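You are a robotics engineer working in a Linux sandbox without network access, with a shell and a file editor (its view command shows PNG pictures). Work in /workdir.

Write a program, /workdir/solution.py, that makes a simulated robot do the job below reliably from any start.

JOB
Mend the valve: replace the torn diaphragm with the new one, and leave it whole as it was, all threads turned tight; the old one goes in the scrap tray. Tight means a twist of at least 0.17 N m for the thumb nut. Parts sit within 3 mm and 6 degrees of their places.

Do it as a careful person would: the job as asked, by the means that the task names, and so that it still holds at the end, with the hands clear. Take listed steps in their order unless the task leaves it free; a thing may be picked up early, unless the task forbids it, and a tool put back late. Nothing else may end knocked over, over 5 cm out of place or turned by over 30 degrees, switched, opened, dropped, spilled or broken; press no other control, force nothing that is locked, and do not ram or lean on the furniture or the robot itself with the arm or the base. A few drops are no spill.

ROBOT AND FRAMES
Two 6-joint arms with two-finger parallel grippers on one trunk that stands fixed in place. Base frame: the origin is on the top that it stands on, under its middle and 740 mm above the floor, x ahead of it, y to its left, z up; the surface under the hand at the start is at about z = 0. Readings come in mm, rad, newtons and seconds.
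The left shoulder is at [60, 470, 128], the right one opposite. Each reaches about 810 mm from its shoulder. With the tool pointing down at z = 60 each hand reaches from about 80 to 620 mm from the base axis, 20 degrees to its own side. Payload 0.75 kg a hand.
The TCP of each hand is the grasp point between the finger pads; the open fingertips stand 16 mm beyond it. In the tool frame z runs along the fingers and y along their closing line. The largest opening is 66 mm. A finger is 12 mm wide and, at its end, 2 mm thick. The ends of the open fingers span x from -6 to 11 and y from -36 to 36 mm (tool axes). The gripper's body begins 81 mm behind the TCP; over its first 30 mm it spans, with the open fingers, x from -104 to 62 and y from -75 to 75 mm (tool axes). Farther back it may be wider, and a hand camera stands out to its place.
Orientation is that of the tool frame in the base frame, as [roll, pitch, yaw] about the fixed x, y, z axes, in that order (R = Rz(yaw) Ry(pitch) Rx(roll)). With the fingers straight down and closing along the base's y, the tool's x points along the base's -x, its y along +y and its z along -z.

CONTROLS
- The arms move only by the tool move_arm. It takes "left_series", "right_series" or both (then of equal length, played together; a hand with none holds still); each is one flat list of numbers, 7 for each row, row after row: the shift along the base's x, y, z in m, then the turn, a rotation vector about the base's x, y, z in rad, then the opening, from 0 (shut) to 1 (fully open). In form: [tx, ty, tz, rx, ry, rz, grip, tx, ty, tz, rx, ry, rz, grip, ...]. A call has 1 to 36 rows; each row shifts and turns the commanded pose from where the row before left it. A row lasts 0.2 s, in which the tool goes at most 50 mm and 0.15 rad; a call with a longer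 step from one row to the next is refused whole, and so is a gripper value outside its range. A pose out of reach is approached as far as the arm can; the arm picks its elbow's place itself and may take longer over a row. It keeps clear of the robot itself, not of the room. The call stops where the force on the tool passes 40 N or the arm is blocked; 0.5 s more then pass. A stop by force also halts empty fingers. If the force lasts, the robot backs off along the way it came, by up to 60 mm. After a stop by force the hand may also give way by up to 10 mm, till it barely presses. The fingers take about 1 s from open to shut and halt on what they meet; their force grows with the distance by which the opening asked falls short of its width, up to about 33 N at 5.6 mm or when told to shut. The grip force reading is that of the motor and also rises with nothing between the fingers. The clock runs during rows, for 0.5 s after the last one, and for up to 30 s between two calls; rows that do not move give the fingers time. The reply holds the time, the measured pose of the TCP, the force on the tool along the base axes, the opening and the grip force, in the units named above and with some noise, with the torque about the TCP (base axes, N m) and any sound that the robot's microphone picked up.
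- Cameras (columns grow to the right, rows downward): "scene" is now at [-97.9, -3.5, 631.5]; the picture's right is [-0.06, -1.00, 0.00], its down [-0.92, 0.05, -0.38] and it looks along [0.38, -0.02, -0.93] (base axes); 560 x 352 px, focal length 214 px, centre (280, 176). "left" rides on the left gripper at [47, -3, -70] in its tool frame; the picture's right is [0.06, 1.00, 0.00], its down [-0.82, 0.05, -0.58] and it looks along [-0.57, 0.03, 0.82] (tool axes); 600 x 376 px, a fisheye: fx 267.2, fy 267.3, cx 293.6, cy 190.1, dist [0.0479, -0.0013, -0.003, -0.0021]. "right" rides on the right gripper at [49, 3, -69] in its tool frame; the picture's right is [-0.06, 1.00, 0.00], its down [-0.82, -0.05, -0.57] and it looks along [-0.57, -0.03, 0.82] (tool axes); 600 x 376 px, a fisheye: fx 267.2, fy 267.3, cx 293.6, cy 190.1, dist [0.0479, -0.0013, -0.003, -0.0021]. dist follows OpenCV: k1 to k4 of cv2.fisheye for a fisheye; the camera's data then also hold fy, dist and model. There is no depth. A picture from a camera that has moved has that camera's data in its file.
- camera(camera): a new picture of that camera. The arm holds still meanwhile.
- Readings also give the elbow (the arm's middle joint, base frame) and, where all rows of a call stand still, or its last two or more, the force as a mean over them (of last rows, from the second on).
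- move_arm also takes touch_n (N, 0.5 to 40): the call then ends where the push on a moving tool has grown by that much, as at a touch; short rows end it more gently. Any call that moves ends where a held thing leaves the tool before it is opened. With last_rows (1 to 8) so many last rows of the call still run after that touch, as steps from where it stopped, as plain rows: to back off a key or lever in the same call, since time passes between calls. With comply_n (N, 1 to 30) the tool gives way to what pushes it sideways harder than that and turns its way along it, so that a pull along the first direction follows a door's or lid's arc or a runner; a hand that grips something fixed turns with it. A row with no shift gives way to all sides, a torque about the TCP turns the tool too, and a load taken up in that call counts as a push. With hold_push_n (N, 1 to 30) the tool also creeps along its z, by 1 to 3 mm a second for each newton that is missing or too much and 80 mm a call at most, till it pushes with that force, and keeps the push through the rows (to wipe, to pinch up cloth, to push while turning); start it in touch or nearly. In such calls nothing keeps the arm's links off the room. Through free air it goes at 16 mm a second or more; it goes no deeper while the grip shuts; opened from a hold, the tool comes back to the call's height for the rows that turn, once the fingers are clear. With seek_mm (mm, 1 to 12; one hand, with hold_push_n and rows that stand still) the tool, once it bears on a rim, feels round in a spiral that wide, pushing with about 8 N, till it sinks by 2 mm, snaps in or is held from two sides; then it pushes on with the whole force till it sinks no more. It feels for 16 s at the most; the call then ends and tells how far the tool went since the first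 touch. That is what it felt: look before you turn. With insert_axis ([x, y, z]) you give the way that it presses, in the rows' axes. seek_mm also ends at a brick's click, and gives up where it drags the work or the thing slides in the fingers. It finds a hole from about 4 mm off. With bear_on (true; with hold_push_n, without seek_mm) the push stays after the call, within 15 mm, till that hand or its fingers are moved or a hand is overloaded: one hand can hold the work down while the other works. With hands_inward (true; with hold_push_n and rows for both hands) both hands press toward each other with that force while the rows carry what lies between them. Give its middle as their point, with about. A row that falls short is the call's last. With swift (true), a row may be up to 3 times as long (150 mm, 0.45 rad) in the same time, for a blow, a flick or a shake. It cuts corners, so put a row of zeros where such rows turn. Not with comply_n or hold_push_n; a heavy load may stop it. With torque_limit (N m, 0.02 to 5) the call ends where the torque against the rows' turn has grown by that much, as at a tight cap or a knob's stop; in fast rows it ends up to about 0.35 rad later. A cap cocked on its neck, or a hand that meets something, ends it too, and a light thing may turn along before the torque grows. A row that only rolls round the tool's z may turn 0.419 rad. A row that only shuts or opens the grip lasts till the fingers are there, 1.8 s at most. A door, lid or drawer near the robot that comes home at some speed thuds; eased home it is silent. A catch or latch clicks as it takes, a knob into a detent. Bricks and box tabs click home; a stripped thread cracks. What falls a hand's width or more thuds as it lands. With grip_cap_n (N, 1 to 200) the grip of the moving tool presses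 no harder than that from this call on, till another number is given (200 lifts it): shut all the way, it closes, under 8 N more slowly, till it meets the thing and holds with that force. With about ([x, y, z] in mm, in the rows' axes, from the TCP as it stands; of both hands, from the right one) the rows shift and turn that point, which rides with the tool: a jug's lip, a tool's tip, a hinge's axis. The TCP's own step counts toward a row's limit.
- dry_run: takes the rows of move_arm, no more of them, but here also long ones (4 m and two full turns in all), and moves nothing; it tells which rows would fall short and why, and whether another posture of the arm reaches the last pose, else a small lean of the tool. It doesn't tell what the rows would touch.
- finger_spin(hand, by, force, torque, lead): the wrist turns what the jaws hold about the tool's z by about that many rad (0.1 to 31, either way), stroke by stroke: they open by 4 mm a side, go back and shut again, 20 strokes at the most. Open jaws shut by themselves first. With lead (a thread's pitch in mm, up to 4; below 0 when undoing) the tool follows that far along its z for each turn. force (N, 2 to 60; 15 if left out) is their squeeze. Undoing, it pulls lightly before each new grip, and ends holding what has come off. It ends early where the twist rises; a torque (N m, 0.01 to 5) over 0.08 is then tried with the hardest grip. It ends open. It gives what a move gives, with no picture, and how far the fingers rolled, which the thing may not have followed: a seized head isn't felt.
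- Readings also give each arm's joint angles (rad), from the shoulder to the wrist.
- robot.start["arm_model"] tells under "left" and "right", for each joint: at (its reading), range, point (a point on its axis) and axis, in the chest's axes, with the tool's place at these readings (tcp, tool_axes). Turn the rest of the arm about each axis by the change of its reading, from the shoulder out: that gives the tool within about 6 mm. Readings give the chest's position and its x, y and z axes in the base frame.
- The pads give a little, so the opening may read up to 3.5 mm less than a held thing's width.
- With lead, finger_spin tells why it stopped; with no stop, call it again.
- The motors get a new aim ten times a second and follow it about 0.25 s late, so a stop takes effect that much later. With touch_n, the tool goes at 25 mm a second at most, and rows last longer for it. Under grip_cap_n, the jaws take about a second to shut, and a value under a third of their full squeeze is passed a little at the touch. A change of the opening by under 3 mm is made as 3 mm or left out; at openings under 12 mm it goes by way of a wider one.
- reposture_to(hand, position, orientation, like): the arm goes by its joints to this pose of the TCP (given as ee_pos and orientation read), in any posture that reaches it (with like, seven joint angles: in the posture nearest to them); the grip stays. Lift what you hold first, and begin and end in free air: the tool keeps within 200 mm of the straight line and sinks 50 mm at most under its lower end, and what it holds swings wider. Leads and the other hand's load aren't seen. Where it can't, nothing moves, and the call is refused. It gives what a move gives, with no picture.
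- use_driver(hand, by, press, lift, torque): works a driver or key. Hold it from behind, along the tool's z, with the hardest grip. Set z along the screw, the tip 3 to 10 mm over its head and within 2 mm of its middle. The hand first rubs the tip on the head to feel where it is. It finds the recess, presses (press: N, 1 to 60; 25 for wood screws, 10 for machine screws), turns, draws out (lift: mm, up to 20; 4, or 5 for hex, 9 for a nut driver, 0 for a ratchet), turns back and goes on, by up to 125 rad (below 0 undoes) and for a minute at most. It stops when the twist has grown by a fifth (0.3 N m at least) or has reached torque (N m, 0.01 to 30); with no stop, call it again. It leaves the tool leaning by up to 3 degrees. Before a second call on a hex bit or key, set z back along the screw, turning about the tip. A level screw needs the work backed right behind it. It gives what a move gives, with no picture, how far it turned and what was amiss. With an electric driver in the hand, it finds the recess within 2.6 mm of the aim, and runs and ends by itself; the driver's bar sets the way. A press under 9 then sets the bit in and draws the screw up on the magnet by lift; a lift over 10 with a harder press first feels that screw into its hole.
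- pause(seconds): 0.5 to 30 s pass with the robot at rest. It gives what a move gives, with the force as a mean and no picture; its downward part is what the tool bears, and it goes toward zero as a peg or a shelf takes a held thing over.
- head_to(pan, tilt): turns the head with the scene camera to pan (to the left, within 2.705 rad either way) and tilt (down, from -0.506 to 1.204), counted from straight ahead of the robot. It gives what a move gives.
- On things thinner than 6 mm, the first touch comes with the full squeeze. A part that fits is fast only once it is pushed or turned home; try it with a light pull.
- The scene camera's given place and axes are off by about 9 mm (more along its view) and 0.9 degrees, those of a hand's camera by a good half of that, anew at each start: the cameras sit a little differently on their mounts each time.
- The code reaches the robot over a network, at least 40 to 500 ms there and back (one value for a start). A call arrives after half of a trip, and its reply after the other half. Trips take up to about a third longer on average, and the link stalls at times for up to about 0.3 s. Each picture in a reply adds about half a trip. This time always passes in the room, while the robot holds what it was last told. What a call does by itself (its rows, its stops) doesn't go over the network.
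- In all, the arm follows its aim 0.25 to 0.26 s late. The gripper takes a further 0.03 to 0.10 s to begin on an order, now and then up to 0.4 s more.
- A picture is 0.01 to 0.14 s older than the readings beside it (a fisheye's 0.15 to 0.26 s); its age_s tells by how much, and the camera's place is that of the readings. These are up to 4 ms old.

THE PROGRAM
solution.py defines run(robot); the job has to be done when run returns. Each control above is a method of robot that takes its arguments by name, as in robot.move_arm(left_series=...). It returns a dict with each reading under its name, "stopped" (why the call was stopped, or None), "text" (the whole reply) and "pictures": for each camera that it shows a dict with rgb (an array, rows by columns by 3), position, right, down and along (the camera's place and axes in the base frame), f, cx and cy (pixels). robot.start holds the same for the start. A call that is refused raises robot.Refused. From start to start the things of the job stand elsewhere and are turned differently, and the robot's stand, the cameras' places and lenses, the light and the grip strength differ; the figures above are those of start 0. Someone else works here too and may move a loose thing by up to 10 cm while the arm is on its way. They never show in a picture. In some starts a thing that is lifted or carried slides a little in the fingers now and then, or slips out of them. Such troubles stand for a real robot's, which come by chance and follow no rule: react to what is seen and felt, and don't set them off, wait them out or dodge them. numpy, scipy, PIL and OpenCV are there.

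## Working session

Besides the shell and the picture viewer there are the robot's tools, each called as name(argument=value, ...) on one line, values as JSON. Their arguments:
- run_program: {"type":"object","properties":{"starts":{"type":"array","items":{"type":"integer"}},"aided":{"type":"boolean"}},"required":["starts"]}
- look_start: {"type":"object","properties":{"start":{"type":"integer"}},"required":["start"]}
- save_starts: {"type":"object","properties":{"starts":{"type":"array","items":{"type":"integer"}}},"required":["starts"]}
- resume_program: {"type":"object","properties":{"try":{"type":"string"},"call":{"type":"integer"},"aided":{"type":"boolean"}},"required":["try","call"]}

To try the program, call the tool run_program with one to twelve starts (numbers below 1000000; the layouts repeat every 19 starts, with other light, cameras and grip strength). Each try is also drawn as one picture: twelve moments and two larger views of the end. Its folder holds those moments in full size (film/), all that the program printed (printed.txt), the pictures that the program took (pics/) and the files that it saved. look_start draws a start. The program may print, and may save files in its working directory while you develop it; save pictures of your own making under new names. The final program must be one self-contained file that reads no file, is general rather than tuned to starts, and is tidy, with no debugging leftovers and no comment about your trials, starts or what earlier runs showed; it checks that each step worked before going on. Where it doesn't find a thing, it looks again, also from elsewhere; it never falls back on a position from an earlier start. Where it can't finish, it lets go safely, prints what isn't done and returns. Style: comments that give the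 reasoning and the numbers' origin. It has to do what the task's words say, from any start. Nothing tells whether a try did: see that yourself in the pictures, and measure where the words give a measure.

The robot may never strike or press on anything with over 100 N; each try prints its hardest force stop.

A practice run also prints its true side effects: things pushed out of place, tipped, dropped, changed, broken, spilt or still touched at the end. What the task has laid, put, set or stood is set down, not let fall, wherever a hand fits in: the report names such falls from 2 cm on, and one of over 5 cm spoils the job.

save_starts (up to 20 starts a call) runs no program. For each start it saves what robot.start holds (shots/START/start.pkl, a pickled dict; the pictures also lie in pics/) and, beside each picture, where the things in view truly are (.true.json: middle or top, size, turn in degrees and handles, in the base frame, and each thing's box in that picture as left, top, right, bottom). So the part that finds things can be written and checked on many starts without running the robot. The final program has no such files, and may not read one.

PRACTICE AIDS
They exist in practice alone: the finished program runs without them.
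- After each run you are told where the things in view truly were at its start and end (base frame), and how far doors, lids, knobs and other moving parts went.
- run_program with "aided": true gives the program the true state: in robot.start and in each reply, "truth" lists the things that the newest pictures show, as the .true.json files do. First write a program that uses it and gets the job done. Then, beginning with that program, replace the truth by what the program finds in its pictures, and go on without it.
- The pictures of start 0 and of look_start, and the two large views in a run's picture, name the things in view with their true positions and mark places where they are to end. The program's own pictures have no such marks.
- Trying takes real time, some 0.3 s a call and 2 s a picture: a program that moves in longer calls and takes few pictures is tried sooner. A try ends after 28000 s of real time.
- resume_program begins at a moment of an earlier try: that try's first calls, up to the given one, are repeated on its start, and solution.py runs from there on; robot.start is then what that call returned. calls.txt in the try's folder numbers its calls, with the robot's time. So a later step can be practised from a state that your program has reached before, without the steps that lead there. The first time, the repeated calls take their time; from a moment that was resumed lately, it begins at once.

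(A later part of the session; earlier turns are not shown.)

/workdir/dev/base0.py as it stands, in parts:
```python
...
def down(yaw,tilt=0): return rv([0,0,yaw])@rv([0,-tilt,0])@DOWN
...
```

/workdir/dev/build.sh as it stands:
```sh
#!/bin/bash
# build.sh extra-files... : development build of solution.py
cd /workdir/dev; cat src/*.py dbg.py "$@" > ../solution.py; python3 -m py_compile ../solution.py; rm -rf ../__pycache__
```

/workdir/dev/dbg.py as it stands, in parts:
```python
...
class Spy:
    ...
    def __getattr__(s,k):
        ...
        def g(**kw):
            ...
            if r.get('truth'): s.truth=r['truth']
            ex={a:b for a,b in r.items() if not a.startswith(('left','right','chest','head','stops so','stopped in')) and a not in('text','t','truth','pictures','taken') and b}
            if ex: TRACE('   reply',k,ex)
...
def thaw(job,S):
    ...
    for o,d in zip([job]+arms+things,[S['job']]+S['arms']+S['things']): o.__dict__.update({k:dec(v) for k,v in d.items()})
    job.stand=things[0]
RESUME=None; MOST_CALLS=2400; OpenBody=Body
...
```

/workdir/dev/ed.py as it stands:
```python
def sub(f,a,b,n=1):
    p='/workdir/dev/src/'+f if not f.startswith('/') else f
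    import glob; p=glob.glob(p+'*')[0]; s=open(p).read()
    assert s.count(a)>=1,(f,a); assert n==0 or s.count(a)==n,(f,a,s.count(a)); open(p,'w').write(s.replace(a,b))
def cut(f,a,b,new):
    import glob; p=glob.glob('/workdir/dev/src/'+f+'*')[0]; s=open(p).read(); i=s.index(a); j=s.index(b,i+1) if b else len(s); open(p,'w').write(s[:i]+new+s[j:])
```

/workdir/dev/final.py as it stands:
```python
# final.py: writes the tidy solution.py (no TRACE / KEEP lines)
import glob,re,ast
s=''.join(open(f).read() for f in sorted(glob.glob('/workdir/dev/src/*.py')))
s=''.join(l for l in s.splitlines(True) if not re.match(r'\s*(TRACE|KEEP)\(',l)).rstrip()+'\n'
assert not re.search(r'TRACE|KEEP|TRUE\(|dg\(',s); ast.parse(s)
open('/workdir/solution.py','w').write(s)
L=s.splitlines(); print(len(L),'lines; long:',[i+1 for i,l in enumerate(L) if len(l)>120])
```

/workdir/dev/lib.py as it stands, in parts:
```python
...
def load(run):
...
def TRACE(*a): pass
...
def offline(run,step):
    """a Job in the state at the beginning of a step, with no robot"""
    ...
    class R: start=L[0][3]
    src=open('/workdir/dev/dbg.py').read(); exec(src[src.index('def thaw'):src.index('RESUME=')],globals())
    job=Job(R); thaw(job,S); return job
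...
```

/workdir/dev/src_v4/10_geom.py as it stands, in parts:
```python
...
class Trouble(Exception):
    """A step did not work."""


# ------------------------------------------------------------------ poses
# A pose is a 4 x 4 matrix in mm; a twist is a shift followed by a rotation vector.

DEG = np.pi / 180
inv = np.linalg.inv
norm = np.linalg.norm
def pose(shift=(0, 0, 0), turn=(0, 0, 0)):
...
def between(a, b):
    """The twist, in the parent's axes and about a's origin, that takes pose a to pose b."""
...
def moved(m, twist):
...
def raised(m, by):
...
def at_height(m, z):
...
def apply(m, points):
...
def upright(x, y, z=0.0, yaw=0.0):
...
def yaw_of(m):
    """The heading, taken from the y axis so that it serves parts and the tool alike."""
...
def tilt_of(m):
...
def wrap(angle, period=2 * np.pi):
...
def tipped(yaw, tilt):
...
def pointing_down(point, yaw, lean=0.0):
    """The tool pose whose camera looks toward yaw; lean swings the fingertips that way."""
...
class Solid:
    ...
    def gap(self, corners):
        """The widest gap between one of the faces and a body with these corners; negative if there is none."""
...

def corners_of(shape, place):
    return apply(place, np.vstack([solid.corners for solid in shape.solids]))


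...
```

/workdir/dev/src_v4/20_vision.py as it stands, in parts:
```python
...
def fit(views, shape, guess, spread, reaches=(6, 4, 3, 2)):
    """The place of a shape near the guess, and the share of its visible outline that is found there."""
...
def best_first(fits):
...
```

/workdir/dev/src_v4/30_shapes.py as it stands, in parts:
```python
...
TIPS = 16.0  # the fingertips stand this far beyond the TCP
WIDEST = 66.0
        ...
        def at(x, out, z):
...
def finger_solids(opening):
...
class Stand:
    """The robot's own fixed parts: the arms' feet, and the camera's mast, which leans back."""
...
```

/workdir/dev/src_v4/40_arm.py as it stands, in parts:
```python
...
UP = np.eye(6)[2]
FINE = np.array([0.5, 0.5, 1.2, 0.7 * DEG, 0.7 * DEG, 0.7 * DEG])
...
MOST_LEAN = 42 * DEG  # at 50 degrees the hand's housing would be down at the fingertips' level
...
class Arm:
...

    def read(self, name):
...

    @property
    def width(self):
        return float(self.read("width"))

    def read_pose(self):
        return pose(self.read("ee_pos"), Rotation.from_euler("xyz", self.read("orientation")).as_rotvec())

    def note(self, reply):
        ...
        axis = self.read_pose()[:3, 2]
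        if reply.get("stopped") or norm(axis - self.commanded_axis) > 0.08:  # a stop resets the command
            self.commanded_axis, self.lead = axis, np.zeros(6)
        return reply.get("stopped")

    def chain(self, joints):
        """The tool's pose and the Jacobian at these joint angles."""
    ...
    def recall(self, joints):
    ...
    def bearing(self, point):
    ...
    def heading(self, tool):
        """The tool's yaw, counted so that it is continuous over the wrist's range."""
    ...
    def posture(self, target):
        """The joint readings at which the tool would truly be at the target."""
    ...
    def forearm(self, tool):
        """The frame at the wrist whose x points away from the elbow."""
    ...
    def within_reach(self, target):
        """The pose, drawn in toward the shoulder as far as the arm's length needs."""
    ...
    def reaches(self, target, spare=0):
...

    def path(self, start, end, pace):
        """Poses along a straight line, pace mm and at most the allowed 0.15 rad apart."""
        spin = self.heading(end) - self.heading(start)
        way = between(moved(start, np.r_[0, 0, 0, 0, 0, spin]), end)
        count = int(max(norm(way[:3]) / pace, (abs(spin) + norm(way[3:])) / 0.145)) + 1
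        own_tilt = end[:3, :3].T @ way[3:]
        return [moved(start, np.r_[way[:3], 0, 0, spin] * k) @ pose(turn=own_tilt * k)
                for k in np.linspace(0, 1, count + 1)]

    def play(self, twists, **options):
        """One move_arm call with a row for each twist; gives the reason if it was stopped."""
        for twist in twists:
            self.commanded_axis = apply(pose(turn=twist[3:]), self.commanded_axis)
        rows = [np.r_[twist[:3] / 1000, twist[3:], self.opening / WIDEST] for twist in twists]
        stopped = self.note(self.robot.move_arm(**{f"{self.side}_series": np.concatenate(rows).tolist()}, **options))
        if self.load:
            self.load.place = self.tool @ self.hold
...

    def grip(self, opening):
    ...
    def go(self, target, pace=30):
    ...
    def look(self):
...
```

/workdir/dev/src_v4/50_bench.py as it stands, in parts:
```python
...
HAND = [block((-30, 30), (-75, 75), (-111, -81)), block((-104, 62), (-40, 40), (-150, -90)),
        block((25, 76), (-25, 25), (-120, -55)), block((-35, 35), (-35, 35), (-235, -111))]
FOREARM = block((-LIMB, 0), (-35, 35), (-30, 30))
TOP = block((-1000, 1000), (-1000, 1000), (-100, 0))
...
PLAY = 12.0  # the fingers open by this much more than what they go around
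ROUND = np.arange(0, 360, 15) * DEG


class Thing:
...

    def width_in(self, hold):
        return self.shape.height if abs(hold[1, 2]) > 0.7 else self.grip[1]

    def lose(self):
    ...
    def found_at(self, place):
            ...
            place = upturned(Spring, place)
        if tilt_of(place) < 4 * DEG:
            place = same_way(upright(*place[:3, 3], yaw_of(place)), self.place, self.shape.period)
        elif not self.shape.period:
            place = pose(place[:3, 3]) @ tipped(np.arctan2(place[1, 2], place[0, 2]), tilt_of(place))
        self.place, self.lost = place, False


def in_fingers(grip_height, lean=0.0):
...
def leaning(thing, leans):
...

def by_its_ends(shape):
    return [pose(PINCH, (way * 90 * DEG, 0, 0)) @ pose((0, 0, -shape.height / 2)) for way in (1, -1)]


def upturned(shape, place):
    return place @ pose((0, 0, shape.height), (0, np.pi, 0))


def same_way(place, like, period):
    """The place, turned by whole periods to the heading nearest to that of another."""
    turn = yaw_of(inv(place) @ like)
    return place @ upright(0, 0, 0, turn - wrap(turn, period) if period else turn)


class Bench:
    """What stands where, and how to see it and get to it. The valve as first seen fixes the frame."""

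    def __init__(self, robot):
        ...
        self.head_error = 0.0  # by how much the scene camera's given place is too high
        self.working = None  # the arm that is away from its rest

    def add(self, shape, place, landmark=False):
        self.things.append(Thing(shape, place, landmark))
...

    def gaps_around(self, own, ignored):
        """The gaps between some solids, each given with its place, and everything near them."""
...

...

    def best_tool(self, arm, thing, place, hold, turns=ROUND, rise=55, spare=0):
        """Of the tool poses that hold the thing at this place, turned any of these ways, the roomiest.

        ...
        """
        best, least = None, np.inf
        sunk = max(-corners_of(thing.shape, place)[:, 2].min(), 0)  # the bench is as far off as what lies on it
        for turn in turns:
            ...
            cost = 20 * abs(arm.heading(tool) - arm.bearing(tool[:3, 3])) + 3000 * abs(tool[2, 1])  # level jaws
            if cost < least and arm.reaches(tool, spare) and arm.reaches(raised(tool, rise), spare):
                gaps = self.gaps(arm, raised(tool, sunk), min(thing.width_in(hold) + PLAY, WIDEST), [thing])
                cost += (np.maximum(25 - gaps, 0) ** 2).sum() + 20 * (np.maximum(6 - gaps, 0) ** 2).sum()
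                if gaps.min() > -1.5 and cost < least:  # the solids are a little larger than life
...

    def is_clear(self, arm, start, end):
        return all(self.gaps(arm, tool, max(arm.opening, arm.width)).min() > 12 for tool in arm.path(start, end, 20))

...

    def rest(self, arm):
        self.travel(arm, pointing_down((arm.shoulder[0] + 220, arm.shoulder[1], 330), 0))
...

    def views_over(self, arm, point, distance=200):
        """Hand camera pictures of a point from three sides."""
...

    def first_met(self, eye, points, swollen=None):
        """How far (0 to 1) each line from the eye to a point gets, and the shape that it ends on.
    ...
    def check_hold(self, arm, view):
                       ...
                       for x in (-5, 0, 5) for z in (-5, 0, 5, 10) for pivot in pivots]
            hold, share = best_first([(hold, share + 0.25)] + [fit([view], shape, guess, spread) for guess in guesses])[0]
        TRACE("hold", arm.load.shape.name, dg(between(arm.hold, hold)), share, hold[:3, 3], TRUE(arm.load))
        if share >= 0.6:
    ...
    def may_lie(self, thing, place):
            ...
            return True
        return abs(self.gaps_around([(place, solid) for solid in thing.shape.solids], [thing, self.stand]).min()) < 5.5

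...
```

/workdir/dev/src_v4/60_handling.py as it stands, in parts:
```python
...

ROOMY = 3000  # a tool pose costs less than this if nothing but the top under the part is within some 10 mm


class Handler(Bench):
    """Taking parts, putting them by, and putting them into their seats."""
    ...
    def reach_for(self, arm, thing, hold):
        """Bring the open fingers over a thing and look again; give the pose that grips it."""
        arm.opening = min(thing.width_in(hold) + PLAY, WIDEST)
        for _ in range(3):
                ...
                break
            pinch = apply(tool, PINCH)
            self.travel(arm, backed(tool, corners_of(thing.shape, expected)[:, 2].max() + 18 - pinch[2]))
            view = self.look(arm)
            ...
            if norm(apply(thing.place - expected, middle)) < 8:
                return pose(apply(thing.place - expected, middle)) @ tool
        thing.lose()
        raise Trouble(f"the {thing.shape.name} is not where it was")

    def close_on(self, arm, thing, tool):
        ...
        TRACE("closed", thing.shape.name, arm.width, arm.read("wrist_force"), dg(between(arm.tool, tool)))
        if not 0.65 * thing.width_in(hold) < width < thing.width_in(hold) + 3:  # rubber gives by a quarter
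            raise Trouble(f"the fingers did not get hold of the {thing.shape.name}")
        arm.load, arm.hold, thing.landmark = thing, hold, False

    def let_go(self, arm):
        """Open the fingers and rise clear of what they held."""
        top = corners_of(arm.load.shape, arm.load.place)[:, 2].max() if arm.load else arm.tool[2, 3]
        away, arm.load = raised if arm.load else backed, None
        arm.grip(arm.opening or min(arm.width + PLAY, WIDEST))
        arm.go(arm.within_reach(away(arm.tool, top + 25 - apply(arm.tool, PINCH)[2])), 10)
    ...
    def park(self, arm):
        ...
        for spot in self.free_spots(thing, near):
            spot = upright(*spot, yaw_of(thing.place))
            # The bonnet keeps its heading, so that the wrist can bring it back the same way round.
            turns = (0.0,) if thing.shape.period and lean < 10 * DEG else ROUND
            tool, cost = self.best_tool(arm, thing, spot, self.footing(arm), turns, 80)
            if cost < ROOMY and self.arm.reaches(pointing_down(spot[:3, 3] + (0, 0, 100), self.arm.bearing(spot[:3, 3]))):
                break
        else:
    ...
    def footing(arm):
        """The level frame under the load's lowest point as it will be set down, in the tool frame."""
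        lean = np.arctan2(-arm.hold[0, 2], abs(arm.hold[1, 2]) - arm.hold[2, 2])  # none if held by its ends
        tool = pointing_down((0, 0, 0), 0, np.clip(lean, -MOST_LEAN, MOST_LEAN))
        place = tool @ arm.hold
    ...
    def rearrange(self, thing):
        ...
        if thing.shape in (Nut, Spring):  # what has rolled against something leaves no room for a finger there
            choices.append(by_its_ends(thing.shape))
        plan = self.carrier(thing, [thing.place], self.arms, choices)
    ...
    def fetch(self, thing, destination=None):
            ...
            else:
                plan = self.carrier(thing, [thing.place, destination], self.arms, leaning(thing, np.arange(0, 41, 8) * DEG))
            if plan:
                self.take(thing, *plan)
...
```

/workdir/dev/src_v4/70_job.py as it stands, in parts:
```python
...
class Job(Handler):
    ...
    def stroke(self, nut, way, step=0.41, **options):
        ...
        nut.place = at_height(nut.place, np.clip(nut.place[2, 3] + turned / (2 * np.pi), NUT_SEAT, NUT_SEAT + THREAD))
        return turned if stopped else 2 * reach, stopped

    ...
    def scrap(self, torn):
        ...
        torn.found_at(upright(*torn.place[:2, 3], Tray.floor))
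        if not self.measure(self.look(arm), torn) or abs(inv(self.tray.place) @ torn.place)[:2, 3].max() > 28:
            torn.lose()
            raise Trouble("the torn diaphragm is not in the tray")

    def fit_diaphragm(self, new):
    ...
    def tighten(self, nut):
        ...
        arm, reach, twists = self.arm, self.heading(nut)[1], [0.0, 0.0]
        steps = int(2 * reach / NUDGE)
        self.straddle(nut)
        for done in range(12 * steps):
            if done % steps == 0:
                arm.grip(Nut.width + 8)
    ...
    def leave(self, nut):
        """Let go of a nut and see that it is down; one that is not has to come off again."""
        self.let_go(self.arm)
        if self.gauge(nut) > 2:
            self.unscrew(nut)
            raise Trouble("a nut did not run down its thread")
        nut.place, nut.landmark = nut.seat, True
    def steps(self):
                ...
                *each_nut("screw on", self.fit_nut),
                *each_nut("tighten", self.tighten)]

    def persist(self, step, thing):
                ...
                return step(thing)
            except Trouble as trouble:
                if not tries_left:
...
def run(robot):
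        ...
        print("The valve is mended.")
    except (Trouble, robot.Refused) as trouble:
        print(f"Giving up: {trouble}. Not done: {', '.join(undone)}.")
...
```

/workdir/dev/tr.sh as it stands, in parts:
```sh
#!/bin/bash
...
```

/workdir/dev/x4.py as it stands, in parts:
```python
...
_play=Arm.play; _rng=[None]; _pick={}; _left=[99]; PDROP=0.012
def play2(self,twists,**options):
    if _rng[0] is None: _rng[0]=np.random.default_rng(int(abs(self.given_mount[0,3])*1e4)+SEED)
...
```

```bash
cd /workdir/dev; cat > e1.py <<'EOF'
from ed import *
sub('10_','''    """A step did not work."""
''','''    """A step did not work."""


class NoWay(Trouble):
    """The hand cannot get to a pose."""
''')
# arm: refusals, falling short
sub('40_','''        if reply.get("stopped") or norm(axis - self.commanded_axis) > 0.08:  # a stop resets the command
''','''        if reply.get("stopped") or self.fell_short or norm(axis - self.commanded_axis) > 0.08:  # these reset the command
''')
sub('40_','''    def read_pose(self):''','''    @property
    def fell_short(self):
        return "out of reach" in self.reading.get("text", "")

    def read_pose(self):''')
sub('40_','''        rows = [np.r_[twist[:3] / 1000, twist[3:], self.opening / WIDEST] for twist in twists]
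        stopped = self.note(self.robot.move_arm(**{f"{self.side}_series": np.concatenate(rows).tolist()}, **options))
''','''        rows = np.concatenate([np.r_[twist[:3] / 1000, twist[3:], self.opening / WIDEST] for twist in twists])
        try:
            stopped = self.note(self.robot.move_arm(**{f"{self.side}_series": rows.tolist()}, **options))
        except self.robot.Refused as refusal:
            raise Trouble(f"a move was refused: {refusal}") from refusal
''')
sub('70_','return turned if stopped else 2 * reach, stopped','return turned if stopped or arm.fell_short else 2 * reach, stopped')
sub('70_','except (Trouble, robot.Refused) as trouble:','except Trouble as trouble:')

# things
sub('50_','''    def width_in(self, hold):
        return self.shape.height if abs(hold[1, 2]) > 0.7 else self.grip[1]
''','''    def widths_in(self, hold):
        """The least and the most that it may measure between the pads; taken askew, it turns as they shut."""
        if abs(hold[1, 2]) < 0.2:
            return self.grip[1], self.grip[1]
        return min(self.shape.width, self.shape.height), np.hypot(self.shape.width, self.shape.height)

    def opening_for(self, hold):
        return min(self.widths_in(hold)[1] + PLAY, WIDEST)
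''')
cut('50_','''        if tilt_of(place) < 4 * DEG:''','''        self.place, self.lost = place, False''','''        if tilt_of(place) < 4 * DEG:
            place = upright(*place[:3, 3], yaw_of(place))
        if self.shape.period or tilt_of(place) < 4 * DEG:
            place = same_way(place, self.place, self.shape.period)
        else:
            place = pose(place[:3, 3]) @ tipped(np.arctan2(place[1, 2], place[0, 2]), tilt_of(place))
''')
cut('50_','def by_its_ends','def upturned','''def askew(thing, leans):
    """For each of these leans of the hand, the holds that take a small part by its middle, any way round."""
    middle = apply(thing.place, (0, 0, thing.shape.height / 2))
    return [[inv(pointing_down(middle, yaw, lean) @ pose(-PINCH)) @ thing.place for yaw in ROUND] for lean in leans]


''')
cut('50_','def same_way','class Bench','''def same_way(place, like, period):
    """The place, turned about its own axis by whole periods till it is nearest to another."""
    other = inv(place) @ like
    turn = np.arctan2(other[1, 0] - other[0, 1], other[0, 0] + other[1, 1]) if period else yaw_of(other)
    return place @ upright(0, 0, 0, turn - wrap(turn, period) if period else turn)


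''')
sub('50_','''        self.working = None  # the arm that is away from its rest
''','''        self.working = None  # the arm that is away from its rest
        self.misses = []  # the tool poses of the grips that have failed since the last good one
''')
sub('50_','''            if cost < least and arm.reaches(tool, spare) and arm.reaches(raised(tool, rise), spare):
                gaps = self.gaps(arm, raised(tool, sunk), min(thing.width_in(hold) + PLAY, WIDEST), [thing])
''','''            for miss in self.misses:  # what has failed is likely to fail again within some 40 mm and 30 degrees
                cost += 2 * ROOMY * np.exp(-(norm(between(miss, tool) / (40, 40, 40, 0.5, 0.5, 0.5)) ** 2))
            if cost < least and arm.reaches(tool, spare) and arm.reaches(raised(tool, rise), spare):
                gaps = self.gaps(arm, raised(tool, sunk), thing.opening_for(hold), [thing])
''')
sub('60_','''ROOMY = 3000  # a tool pose costs less than this if nothing but the top under the part is within some 10 mm


''','')
sub('50_','''ROUND = np.arange(0, 360, 15) * DEG
''','''ROOMY = 3000  # a tool pose costs less than this if nothing but the top under the part is within some 10 mm
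ROUND = np.arange(0, 360, 15) * DEG
COMPASS = np.c_[np.cos(ROUND), np.sin(ROUND), 0 * ROUND][::3]
''')
cut('50_','    def is_clear','    def rest','''    def berth(self, arm, tool):
        """The gap to the robot's own fixed parts."""
        return self.gaps(arm, tool, arm.opening, self.things[1:], None).min()

    def is_clear(self, arm, start, end):
        """Whether the straight way keeps 12 mm from things, and from the robot 25 mm or about what its ends do."""
        path, opening = arm.path(start, end, 20), max(arm.opening, arm.width)
        if any(self.gaps(arm, tool, opening, [self.stand]).min() < 12 for tool in path):
            return False
        berths = [self.berth(arm, tool) for tool in path]
        return min(berths) > np.clip(min(berths[0], berths[-1]) - 5, -2, 25)

    def crossing(self, arm, start, end):
        """The two poses at the lowest height at which the hand and its load get from one to the other, if any."""
        lowest = max(start[2, 3], end[2, 3])
        if norm((end - start)[:2, 3]) > 30:  # over anything low that may have been moved into the way
            lowest = max(lowest, 35 + (arm.hold[2, 3] if arm.load else TIPS))
        for height in np.arange(lowest, 450, 10):
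            ends = [arm.within_reach(at_height(tool, height)) for tool in (start, end)]
            if self.is_clear(arm, *ends):
                climbs = arm.path(start, ends[0], 30)[1:] + arm.path(end, ends[1], 30)[1:]
                return ends if all(self.berth(arm, tool) > -2 for tool in climbs) else None
        return None

    def route(self, arm, target):
        """Up, across and down.

        A load rises or sinks beside the higher end, so that it has little to fall. Under the leaning
        mast, the hand has to move aside before it can rise.
        """
        def peril(poses):
            return sum(norm(between(a, b) * (1, 1, 1, 150, 150, 150)) * (a + b)[2, 3] ** 2
                       for a, b in zip(poses, poses[1:]))

        def consider(*stops):
            crossings = [self.crossing(arm, a, b) for a, b in zip(stops, stops[1:])]
            if all(crossings):
                routes.append([here, *itertools.chain(*crossings), target])

        here, routes = arm.tool, []
        low, high = sorted((here, target), key=lambda tool: tool[2, 3])
        consider(here, target)
        if arm.load and (high - low)[2, 3] > 40:
            for aside, out in itertools.product((55, 85), COMPASS):
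                top = pose((aside + arm.load.shape.radius) * out) @ high
                foot = at_height(top, low[2, 3])
                if (all(peril([low, foot, top, high]) < peril(route) for route in routes)
                        and arm.reaches(top) and self.is_clear(arm, foot, top)):
                    consider(here, foot, target)
        for out in () if routes else COMPASS:
            asides = [pose(120 * out) @ tool for tool in (here, target)]
            for stops in (asides[:1], asides[1:], asides):
                if all(map(arm.reaches, stops)):
                    consider(here, *stops, target)
        if not routes:
            raise NoWay("there is no clear way for the hand")
        return min(routes, key=peril)

    def travel(self, arm, target):
        if self.working not in (None, arm):
            self.rest(self.working)
        self.working = arm
        arm.recall(arm.posture(target))
        stops = self.route(arm, target)[1:]
        TRACE("travel", arm.side, target[:3, 3], yaw_of(target) / DEG, "heights", [round(s[2, 3]) for s in stops])
        if stops[-2][2, 3] > target[2, 3] + 30:  # where the reach has drawn the hand in, the end is still upright
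            stops.insert(-1, arm.within_reach(raised(target, 20)))
        for stop in stops:
            way = between(arm.tool, stop)
            if (abs(way) > 6 * FINE).any():
                arm.go(stop, 30 if norm(way[:2]) > abs(way[2]) else 15)
                if arm.fell_short and norm((arm.tool - stop)[:3, 3]) > 25:
                    raise NoWay("the robot does not let the hand go that way")

''')
cut('50_','    def gaps_around','    def best_tool','''    def obstacles(self, ignored=()):
        """The solids of the bench's top and of the things on it, each with its place."""
        return [(np.eye(4), TOP)] + [(thing.place, solid) for thing in self.things for solid in thing.shape.solids
                                     if thing not in ignored and not thing.lost]

    @staticmethod
    def gaps(arm, tool, opening, obstacles, with_load=True):
        """The gaps around the hand, its load and the forearm at this pose."""
        own = [(tool, solid) for solid in HAND + finger_solids(round(opening))]
        if arm.load and with_load:
            own += [(tool @ arm.hold, solid) for solid in arm.load.shape.solids]
        return np.r_[gaps_between(own, obstacles), gaps_between([(arm.forearm(tool), FOREARM)], obstacles)]

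''')
sub('50_','self.gaps(arm, raised(tool, sunk), thing.opening_for(hold), [thing])','self.gaps(arm, raised(tool, sunk), thing.opening_for(hold), self.obstacles([thing]), False)')
sub('50_','''        return self.gaps(arm, tool, arm.opening, self.things[1:], None).min()''','''        stand = [(self.stand.place, solid) for solid in Stand.solids]
        return self.gaps(arm, tool, max(arm.opening, arm.width), stand).min()''')
sub('50_','''        path, opening = arm.path(start, end, 20), max(arm.opening, arm.width)
        if any(self.gaps(arm, tool, opening, [self.stand]).min() < 12 for tool in path):''','''        path, obstacles = arm.path(start, end, 20), self.obstacles([self.stand, arm.load])
        if any(self.gaps(arm, tool, max(arm.opening, arm.width), obstacles).min() < 12 for tool in path):''')
sub('50_','''        return abs(self.gaps_around([(place, solid) for solid in thing.shape.solids], [thing, self.stand]).min()) < 5.5''',
'''        solids = [(place, solid) for solid in thing.shape.solids]
        return abs(gaps_between(solids, self.obstacles([thing, self.stand])).min()) < 5.5''')
sub('10_','''def corners_of(''','''def gaps_between(own, others):
    """The gaps between some solids and those of the others that are near; each is given with its place."""
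    corners = np.vstack([apply(place, solid.corners) for place, solid in own])
    gaps = [100.0]
    for there, other in others:
        back = inv(there)
        if other.gap(apply(back, corners)) < 25:
            gaps += [max(other.gap(apply(back @ place, solid.corners)),
                         solid.gap(apply(inv(place) @ there, other.corners))) for place, solid in own]
    return np.array(gaps)


def corners_of(''')
cut('50_','    def views_over','    def first_met','''    def views_from(self, arm, tools):
        """Hand camera pictures from those of these poses that the hand can get to."""
        for tool in tools:
            try:
                self.travel(arm, tool)
            except NoWay:
                continue
            yield self.look(arm)

    def views_over(self, arm, point, distance=200):
        """Hand camera pictures of a point from three sides."""
        for yaw in arm.bearing(point) + np.array([-55, 0, 55]) * DEG:
            # The fingers leave free what lies within 35 degrees of straight under the camera.
            back = 0.38 * distance - 20
            tool = pointing_down(point + (-back * np.cos(yaw), -back * np.sin(yaw), distance), yaw)
            clear = self.crossing(arm, tool, tool)
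            if clear and norm((tool[:3, 3] - arm.shoulder)[:2]) > 150:
                yield from self.views_from(arm, clear[:1])

    def views_around(self, thing, point):
        """Close, slanting pictures of a point from up to three sides where nothing is in between."""
        arm, chosen = self.nearest_arm(point), []
        arm.opening, point = WIDEST, point + (0, 0, thing.shape.middle)
        for leans, farther, turn in itertools.product(((15,), (35, 0), (-30,)), (1, 1.4, 1.9), ROUND[::2]):
            for lean in leans:
                # The ray 25 degrees off the fingers' direction passes clear of their tips.
                ray = farther * (130 + 1.2 * thing.shape.radius) * np.array([-0.42, 0, 0.91])
                tool = pointing_down(point, arm.bearing(point) + turn, lean * DEG) @ pose(-arm.mount[:3, 3] - ray)
                eye = apply(tool, arm.mount[:3, 3])
                side = (eye - point) / norm(ray)
                if (len(chosen) < 3 and all(norm(side - other) > 0.55 for other, _ in chosen) and arm.reaches(tool)
                        and self.first_met(eye, point[None])[0][0] > 0.93 and self.berth(arm, tool) > 15
                        and self.is_clear(arm, tool, raised(tool, 60))):
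                    chosen.append((side, tool))
        return self.views_from(arm, sorted((tool for _, tool in chosen), key=arm.heading))

''')
sub('50_','''            clear = self.crossing(arm, tool, tool)
            if clear and norm((tool[:3, 3] - arm.shoulder)[:2]) > 150:
                yield from self.views_from(arm, clear[:1])
''','''            for tool in [arm.within_reach(raised(tool, by)) for by in range(0, 250, 10)]:
                if (norm((tool[:3, 3] - arm.shoulder)[:2]) > 150 and self.berth(arm, tool) > 15
                        and self.is_clear(arm, tool, tool)):
                    yield from self.views_from(arm, [tool])
                    break
''')
sub('50_','''            hold, share = best_first([(hold, share + 0.25)] + [fit([view], shape, guess, spread) for guess in guesses])[0]
''','''            fits = [fit([view], shape, guess, spread) for guess in guesses]
            hold, share = best_first([(hold, share + 0.25)] + fits)[0]
''')

# handling
sub('60_','arm.opening = min(thing.width_in(hold) + PLAY, WIDEST)','arm.opening = thing.opening_for(hold)')
sub('60_','''            pinch = apply(tool, PINCH)
''','''            self.misses.append(tool)  # until it has proved good
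            pinch = apply(tool, PINCH)
''')
sub('60_','''                return pose(apply(thing.place - expected, middle)) @ tool
''','''                return pose(apply(thing.place - expected, middle)) @ tool
            self.misses.pop()
''')
sub('60_','''        if not 0.65 * thing.width_in(hold) < width < thing.width_in(hold) + 3:  # rubber gives by a quarter
            raise Trouble(f"the fingers did not get hold of the {thing.shape.name}")
        arm.load, arm.hold, thing.landmark = thing, hold, False
''','''        least, most = thing.widths_in(hold)
        if not 0.65 * least < width < most + 3:  # rubber gives by a quarter
            raise Trouble(f"the fingers did not get hold of the {thing.shape.name}")
        arm.load, arm.hold, thing.landmark, self.misses = thing, hold, False, []
''')
sub('60_','''        top = corners_of(arm.load.shape, arm.load.place)[:, 2].max() if arm.load else arm.tool[2, 3]
        away, arm.load = raised if arm.load else backed, None
''','''        top, away = arm.tool[2, 3], backed
        if arm.load:
            # A hand that still pushes would drop as the fingers open. Each mm takes off 2 to 3 N.
            arm.play([UP * np.clip(arm.read("wrist_force")[2], 0, 21) / 3])
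            top, away, arm.load = corners_of(arm.load.shape, arm.load.place)[:, 2].max(), raised, None
''')
sub('60_','''            spot = upright(*spot, yaw_of(thing.place))
            # The bonnet keeps its heading, so that the wrist can bring it back the same way round.
            turns = (0.0,) if thing.shape.period and lean < 10 * DEG else ROUND
            tool, cost = self.best_tool(arm, thing, spot, self.footing(arm), turns, 80)
            if cost < ROOMY and self.arm.reaches(pointing_down(spot[:3, 3] + (0, 0, 100), self.arm.bearing(spot[:3, 3]))):
''','''            # The bonnet keeps its heading, so that the wrist can bring it back the same way round.
            turns = (0.0,) if thing.shape.period and lean < 10 * DEG else ROUND
            tool, cost = self.best_tool(arm, thing, upright(*spot, yaw_of(thing.place)), self.footing(arm), turns, 80)
            if cost < ROOMY and self.arm.reaches(pointing_down(spot + (0, 0, 100), self.arm.bearing(spot))):
''')
sub('60_','''        lean = np.arctan2(-arm.hold[0, 2], abs(arm.hold[1, 2]) - arm.hold[2, 2])  # none if held by its ends
''','''        lean = np.arctan2(-arm.hold[0, 2], -arm.hold[2, 2]) * (abs(arm.hold[1, 2]) < 0.5)  # no use if held askew
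''')
sub('60_','choices.append(by_its_ends(thing.shape))','choices += askew(thing, np.array([0, 20, 40, -30]) * DEG)')
sub('60_','''                plan = self.carrier(thing, [thing.place, destination], self.arms, leaning(thing, np.arange(0, 41, 8) * DEG))
''','''                choices = leaning(thing, np.arange(0, MOST_LEAN, 8 * DEG))
                plan = self.carrier(thing, [thing.place, destination], self.arms, choices)
''')

# job
sub('70_','''        if not self.measure(self.look(arm), torn) or abs(inv(self.tray.place) @ torn.place)[:2, 3].max() > 28:
            torn.lose()
            raise Trouble("the torn diaphragm is not in the tray")
''','''        if not self.in_tray(self.look(arm), torn):
            torn.lose()
            raise Trouble("the torn diaphragm is not in the tray")

    def in_tray(self, view, torn):
        return self.measure(view, torn) and abs(inv(self.tray.place) @ torn.place)[:2, 3].max() < 28

    def check_scrap(self, torn):
        """Loose things may have been moved meanwhile, so look once more."""
        arm = self.nearest_arm(self.tray.place[:3, 3])
        views = () if self.working and self.working.load else self.views_over(arm, self.tray.place[:3, 3], 120)
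        if not any(self.spot(view, self.tray) and self.in_tray(view, torn) for view in views):
            self.scrap(torn)
''')
sub('70_','''                *each_nut("tighten", self.tighten)]''','''                *each_nut("tighten", self.tighten),
                ("see that the torn diaphragm is still in the tray", self.check_scrap, self.torn)]''')
sub('70_','''        steps = int(2 * reach / NUDGE)
''','''        steps = int(2 * reach / NUDGE)
        if arm.load or not nut.seated:
            self.fit_nut(nut)
''')
sub('70_','''        """Let go of a nut and see that it is down; one that is not has to come off again."""''','''        """Let go of a nut and see that it is down; one that is not has to come off again and be looked at."""''')
sub('70_','''            self.unscrew(nut)
            raise Trouble("a nut did not run''','''            self.remove(nut)
            nut.lose()
            raise Trouble("a nut did not run''')
EOF
python3 e1.py && python3 final.py && grep -n "width_in\|gaps_around\|self.gaps(" src/*.py | cut -c1-170; python3 - <<'EOF'
import sys; sys.path.insert(0,'/workdir/dev')
from lib import *
L=load('035_start109'); print([k for k in L[0][3].keys()])
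import collections
c=collections.Counter(k for e in L if isinstance(e[-1],dict) and e[1]=='move_arm' for k in e[-1]); print([(k[:150],v) for k,v in c.items() if v<300][:8])
EOF
```

```text
1887 lines; long: [716]
src/50_bench.py:138:                gaps = self.gaps(arm, raised(tool, sunk), thing.opening_for(hold), self.obstacles([thing]), False)
src/50_bench.py:147:        return self.gaps(arm, tool, max(arm.opening, arm.width), stand).min()
src/50_bench.py:152:        if any(self.gaps(arm, tool, max(arm.opening, arm.width), obstacles).min() < 12 for tool in path):
['stopped', 't', 'left_ee_pos', 'left_orientation', 'left_wrist_force', 'left_wrist_torque', 'left_width', 'left_grasp_force', 'left_joint angles', 'left_elbow', 'right_ee_pos', 'right_orientation', 'right_wrist_force', 'right_wrist_torque', 'right_width', 'right_grasp_force', 'right_joint angles', 'right_elbow', 'chest position', 'chest axes', 'head pan, tilt', 'truth', 'pictures', 'arm_model']
[('stopped', 288), ('t', 288), ('left_ee_pos', 288), ('left_orientation', 288), ('left_wrist_force', 288), ('left_wrist_torque', 288), ('left_width', 288), ('left_grasp_force', 288)]
```

```bash
cd /workdir/runs; grep -c "out of reach" 03[015]*/trace.txt; grep -h "out of reach" 035_start102/trace.txt | head -3 | cut -c1-420; cd ../dev; python3 - <<'EOF'
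from ed import *
sub('50_','''        best, least = None, np.inf
''','''        best, least, obstacles = None, np.inf, self.obstacles([thing])
''')
sub('50_','thing.opening_for(hold), self.obstacles([thing]), False)','thing.opening_for(hold), obstacles, with_load=False)')
EOF
cat > x9.py <<'EOF'

# force the askew grips
_carrier=Handler.carrier
def carrier2(self,thing,places,arms,choices):
    if len(choices[-1])>5 and _rng[0].random()<0.6:
        TRACE('FORCED ASKEW'); k=_rng[0].integers(24); c=choices[-4+_rng[0].integers(3)]
        return _carrier(self,thing,places,arms,[[c[k],c[(k+12)%24]]]+choices)
    return _carrier(self,thing,places,arms,choices)
Handler.carrier=carrier2; N=(0,2,0,1); MOST_CALLS=2000
EOF
cp res14_8.py res.py; sed -i 's/    job.stand=things\[0\]/    job.stand=things[0]/' dbg.py; ./build.sh res.py x4.py x5.py x9.py; ls ../runs | grep 024
```

```text
030_start10/trace.txt:0
030_start12/trace.txt:0
030_start41/trace.txt:0
030_start47/trace.txt:0
031_start25/trace.txt:0
031_start33/trace.txt:0
031_start41/trace.txt:0
031_start60/trace.txt:0
035_start100/trace.txt:0
035_start102/trace.txt:0
035_start106/trace.txt:0
035_start109/trace.txt:0
035_start115/trace.txt:0
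035_start117/trace.txt:0
024_start10
024_start11
024_start12
024_start13
024_start14
024_start9
```

```bash
cd /workdir/runs; grep -l "out of reach" */* 2>/dev/null | head; grep -h "out of reach" 036*/* 2>/dev/null | head -2 | cut -c1-700; cd ../dev; python3 - <<'EOF'
from lib import *
import collections,glob
for r in ['035_start102','035_start109','031_start41','031_start60','030_start10','030_start12']:
    L=load(r); print(r,len(L),[(e[0],k[:60],str(v)[:130]) for e in L if isinstance(e[-1],dict) and e[1]=='move_arm' for k,v in e[-1].items() if 'reach' in k][:3], sum('reach' in k for e in L if isinstance(e[-1],dict) for k in e[-1]))
EOF
```

```text
002_start0/log.pkl
006_start0/log.pkl
017_start0/log.pkl
024_start13/log.pkl
028_start14/log.pkl
030_start12/log.pkl
030_start41/log.pkl
031_start33/log.pkl
031_start41/log.pkl
031_start60/log.pkl
{'stopped': None, 't': 518.4, 'left hand out of reach, approached as far as the arm can': "row 1 (row 1: the arm would meet the robot's body; short by 17.0 mm and 0.0 rad)", "left joints allow a turn about the tool's z of": [0.0, 0.0]} 
TEXT ['t: 518.4', "left hand out of reach, approached as far as the arm can: row 1 (row 1: the arm would meet the robot's body; short by 17.0 mm and 0.0 rad)", "left joints allow a turn about the tool's z of: [0.0, 0.0]"]
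035_start102 1900 [(534, 'left hand out of reach, approached as far as the arm can', "row 2 (row 2: the arm would meet the robot's body; short by 5.0 mm and 0.0 rad)"), (536, 'left hand out of reach, approached as far as the arm can', "row 1 (row 1: the arm would meet the robot's body; short by 9.0 mm and 0.0 rad)"), (537, 'left hand out of reach, approached as far as the arm can', "row 1 (row 1: the arm would meet the robot's body; short by 9.0 mm and 0.0 rad)")] 26
035_start109 371 [(178, 'left hand out of reach, approached as far as the arm can', 'row 20 (row 20: joint 5 at its end (1 is at the shoulder); short by 10.0 mm and 0.0 rad)'), (179, 'left hand out of reach, approached as far as the arm can', 'row 16 (row 16: joint 5 at its end (1 is at the shoulder); short by 4.0 mm and 0.122 rad)'), (180, 'left hand out of reach, approached as far as the arm can', "row 12 (row 12: the arm would meet the robot's body; short by 15.0 mm and 0.087 rad)")] 94
031_start41 1492 [(602, 'right hand out of reach, approached as far as the arm can', 'row 19 (row 19: joint 5 at its end (1 is at the shoulder); short by 5.0 mm and 0.0 rad)'), (633, 'left hand out of reach, approached as far as the arm can', 'row 16 (row 16: joint 5 at its end (1 is at the shoulder); short by 5.0 mm and 0.0 rad)')] 2
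031_start60 1545 [(687, 'right hand out of reach, approached as far as the arm can', 'row 20 (row 20: joint 5 at its end (1 is at the shoulder); short by 6.0 mm and 0.0 rad)'), (722, 'left hand out of reach, approached as far as the arm can', 'row 16 (row 16: joint 5 at its end (1 is at the shoulder); short by 11.0 mm and 0.0 rad)')] 2
030_start10 1411 [] 0
030_start12 1549 [(649, 'left hand out of reach, approached as far as the arm can', 'row 9 (row 9: the arm is stretched; short by 1.0 mm and 0.07 rad)'), (650, 'left hand out of reach, approached as far as the arm can', 'row 1 (row 1: the arm is stretched; short by 3.0 mm and 0.105 rad)')] 2
```

```bash
cd /workdir/dev; python3 raw.py 031_start60 686-688 721-723;  python3 raw.py 035_start109 177-181; python3 raw.py 030_start12 648-651
```

```text
687 21 cmd -22.7 -83.7 277.9 0 0 -3 | at 173.1 -61.0 338.2 ax 2.2 -3.3 yaw 60 w 30.9 F -2 -4 -3 | 90 -150 76 90 0
688 16 cmd 93.6 -420.6 -12.0 1 -1 -59 | at 266.2 -482.0 329.4 ax -0.3 -2.6 yaw 0 w 30.9 F -1 -0 -2 | 446 -192 36 90 0
722 20 cmd -0.3 -1.3 274.1 0 -0 1 | at 119.9 171.4 275.2 ax 0.1 28.3 yaw -88 w 22.4 F -0 0 -2 | 117 183 16 -59 0
723 16 cmd 158.0 290.1 50.6 -18 -18 89 | at 277.4 462.9 332.3 ax -0.3 0.8 yaw 1 w 22.4 F -1 -0 -1 | 117 183 16 -59 0
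178 25 cmd 7.8 31.7 354.4 -1 0 1 | at 8.9 168.8 347.6 ax 9.6 11.0 yaw 51 w 35.0 F 0 2 -2 | 118 192 86 -90 0
179 33 cmd -4.2 2.2 60.3 24 21 -204 | at 8.2 172.1 374.1 ax -10.1 8.5 yaw -44 w 35.0 F 1 1 -3 | 118 192 86 -90 0
180 22 cmd -10.7 -20.8 -309.0 25 -3 -110 | at 4.2 161.8 217.1 ax 3.2 26.8 yaw -100 w 35.0 F 0 -1 1 | 118 192 86 -90 0
181 13 cmd -6.6 -10.2 -171.9 11 -9 -53 | at 3.5 161.4 215.8 ax 3.3 27.0 yaw -100 w 35.0 F 0 1 0 | 118 192 86 -90 0
648 3 cmd 0.6 -0.1 16.8 -0 -0 0 | at 172.7 -168.7 47.3 ax 2.5 -26.4 yaw 82 w 26.3 F 1 -0 -2 | 178 -177 16 60 0
649 28 cmd -0.9 128.9 2.8 3 -14 -195 | at 172.0 -131.9 70.3 ax -19.0 -10.6 yaw 21 w 26.3 F 0 1 1 | 178 -177 16 60 0
650 20 cmd -0.4 89.6 -15.3 -6 -15 -134 | at 171.7 -128.9 68.3 ax -19.2 -9.7 yaw 19 w 26.3 F -1 1 1 | 178 -177 16 60 0
```

```bash
cd /workdir/dev; W=200 ./tr.sh 030_start12 'travel|TROUBLE|carrier|STEP|closed|settle|valve' 640 690 | head -30; W=200 ./tr.sh 030_start12 'valve|leaflet' 0 20;  python3 raw.py 030_start12 652-658
```

```text
[646 956s] === STEP 8 put in the new diaphragm cpu 20.409
[647 956s] carrier left 180.0 853.488
[647 956s] travel left [166.24 -29.19 55.5] -105.845 heights [56, 56, 56]
[651 961s] TROUBLE the new diaphragm is not where it was
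[653 965s] travel left [280. 470.1 330.] -0.0 heights [330, 330, 330]
[656 975s] travel right [115.01 -46.47 200.] 21.43 heights [333, 333, 200]
[660 982s] travel right [154. -80.45 200.] 76.43 heights [200, 200, 200]
[662 985s] travel right [204.19 -68. 200.] 131.43 heights [201, 201, 200]
[664 988s] travel right [132.62 -2.79 74.63] -43.89 heights [204, 204, 75]
[668 998s] travel right [166.1 -72.01 74.63] 76.11 heights [108, 108, 75]
[673 1006s] travel right [206.06 -52.69 74.63] 136.11 heights [78, 78, 75]
[675 1009s] carrier left 180.0 856.152
[675 1009s] travel right [280. -469.9 330.] -0.0 heights [330, 330, 330]
[677 1025s] travel left [170.5 -23.56 55.24] 59.155 heights [331, 331, 55]
[682 1036s] settle 1 [-0.21 -0.45 1.84 -0.36 -0.07 -0.19]
[684 1039s] settle 1 [0.46 -0.56 0.96 0.03 -0.17 0.11]
[685 1040s] closed new diaphragm 10.4 [-0.6 4.9 2.1] [0.24 0.79 1.12 0.14 0.05 0.52]
[687 1043s] travel left [219.69 143.54 115.56] -61.544 heights [100, 100, 136, 136, 116]
[8 9s] valve [210.92 158.62 0.] 179.155 -0.334
[10 14s] leaflet [466.7 154.03 2.75]
652 2 cmd 0.0 0.0 0.0 0 0 0 | at 171.6 -129.3 69.7 ax -19.1 -9.8 yaw 19 w 26.3 F -0 1 -0 | 178 -177 16 60 0
653 7 cmd 8.8 33.1 36.9 -0 -0 -1 | at 180.4 -94.3 90.3 ax -19.6 -8.3 yaw 18 w 26.3 F 3 -6 0 | 169 -35 12 -150 0
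654 19 cmd -39.4 105.1 231.2 -0 1 3 | at 144.3 2.5 331.5 ax -19.2 -10.1 yaw 21 w 26.3 F -1 1 -2 | 169 -35 12 -150 0
655 18 cmd 131.6 467.5 -4.1 12 -20 -25 | at 275.5 475.3 338.7 ax -1.7 4.0 yaw -4 w 26.3 F 2 -1 1 | 290 452 36 -90 0
656 2 cmd -0.3 -7.3 -9.0 2 -2 1 | at 274.9 469.6 329.6 ax -0.3 5.5 yaw -3 w 26.3 F 2 0 2 | 290 452 36 -90 0
657 17 cmd -177.4 436.2 -4.0 2 1 22 | at 109.9 -41.3 326.2 ax 1.9 0.6 yaw 20 w 65.5 F -0 -4 -4 | 169 -35 12 -150 0
658 9 cmd 2.5 -4.6 -105.7 2 -0 1 | at 110.3 -44.5 213.0 ax 1.9 1.4 yaw 21 w 65.5 F 0 5 1 | 169 -35 12 -150 0
```

```bash
cd /workdir/dev; cat > e1.py <<'EOF'
from ed import *
cut('40_','    def path(','    def play','''    def path(self, start, end, pace):
        """Poses along a straight line, pace mm and at most the allowed 0.15 rad apart.

        The fingers' direction takes the shortest way, so that the wrist stays within reach.
        """
        swing = np.cross(start[:3, 2], end[:3, 2])
        swing *= np.arctan2(norm(swing), start[:3, 2] @ end[:3, 2]) / (norm(swing) + 1e-12)
        spin = self.heading(start) - self.heading(end)
        spin += wrap(yaw_of(inv(start) @ pose(turn=-swing) @ end) - spin)
        way = np.r_[(end - start)[:3, 3], swing]
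        count = int(max(norm(way[:3]) / pace, (abs(spin) + norm(swing)) / 0.145)) + 1
        return [moved(start, way * k) @ upright(0, 0, 0, spin * k) for k in np.linspace(0, 1, count + 1)]

''')
sub('50_','''        lowest = max(start[2, 3], end[2, 3])
''','''        lowest = min(max(start[2, 3], end[2, 3]), 220)  # higher up, the wrist may not bend far enough
''')
sub('50_','ends = [arm.within_reach(at_height(tool, height)) for tool in (start, end)]','ends = [arm.within_reach(at_height(tool, max(height, tool[2, 3]))) for tool in (start, end)]')
cut('50_','''        for stop in stops:
            way''','    def rest','''        strayed = False
        for stop in stops:
            if strayed and not self.is_clear(arm, arm.tool, stop):
                break
            way = between(arm.tool, stop)
            if (abs(way) > 6 * FINE).any():
                arm.go(stop, 30 if norm(way[:2]) > abs(way[2]) else 15)
            strayed = arm.fell_short and norm((arm.tool - stop)[:3, 3]) > 25
        if strayed:
            raise NoWay(f"the {arm.side} arm cannot go that way")

''')
sub('/workdir/dev/dbg.py',"if not a.startswith(('left','right','chest','head','stops so','stopped in'))","if ('reach' in a or not a.startswith(('left','right','chest','head','stops so','stopped in')))")
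EOF
python3 e1.py; python3 - <<'EOF'
from lib import *
job=offline('031_start60',3); arm=job.arms[0]; rng=np.random.default_rng(0); worst=0; big=0
for i in range(300):
    a,b=[pointing_down(rng.uniform((100,0,0),(400,400,200)),rng.uniform(-3,3),rng.uniform(-.7,.7)*(i%2)) for _ in range(2)]
    P=arm.path(a,b,30); worst=max(worst,abs(P[-1]-b).max()); big=max(big,max(norm(between(p,q)[3:]) for p,q in zip(P,P[1:])))
print(worst,big)
EOF
python3 final.py; ./build.sh res.py x4.py x5.py x9.py
```

```text
1.1052270210143433e-12 0.14497089372611516
1895 lines; long: [716]
```

resume_program(try="024_start14", call=780, aided=true)

```text
start 14: the program ran to its end; ended at 1197 s after 0 calls; force stops 0; side effects: none; picture: runs/038_start14/film.png
truly, at the start (base frame, mm): new diaphragm middle [243.0, -24.0, 12.0], turned -25.0 degrees; valve bonnet middle [160.0, 150.0, 106.0], turned -90.0 degrees; thumb nut middle [118.0, 192.0, 85.0], turned -90.0 degrees; thumb nut middle [202.0, 192.0, 85.0], turned -90.0 degrees; thumb nut middle [118.0, 108.0, 85.0], turned -90.0 degrees; thumb nut middle [202.0, 108.0, 85.0], turned -90.0 degrees; scrap tray top [130.0, -180.0, 4.0], turned -90.0 degrees; leaflet middle [363.0, 319.0, 133.0], turned -100.0 degrees
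truly, at the end (base frame, mm): new diaphragm middle [243.0, -24.0, 12.0], turned -25.0 degrees; valve spring middle [-15.0, 158.0, 13.0], turned 128.0 degrees; valve bonnet middle [-79.0, 318.0, 36.0], turned -90.0 degrees; thumb nut middle [60.0, 301.0, 8.0], turned 3.0 degrees; thumb nut middle [-18.0, 219.0, 8.0], turned 6.0 degrees; thumb nut middle [43.0, 179.0, 8.0], turned 51.0 degrees; thumb nut middle [196.0, 340.0, 8.0], turned 126.0 degrees; torn diaphragm middle [131.0, -185.0, 16.0], turned 75.0 degrees; scrap tray top [130.0, -180.0, 4.0], turned -90.0 degrees; scrap tray middle [130.0, -180.0, 11.0], turned -90.0 degrees; leaflet middle [363.0, 319.0, 133.0], turned -100.0 degrees
FAILED in step 8 PicklingError("Can't pickle <class '<run_path>.Thing'>: import of module '<run_path>' failed")
```

```bash
cd /workdir/dev; sed -i 's/MOST_CALLS=2000/MOST_CALLS=2100/' x9.py; ./build.sh x4.py x5.py x9.py
```

```text
(no output)
```

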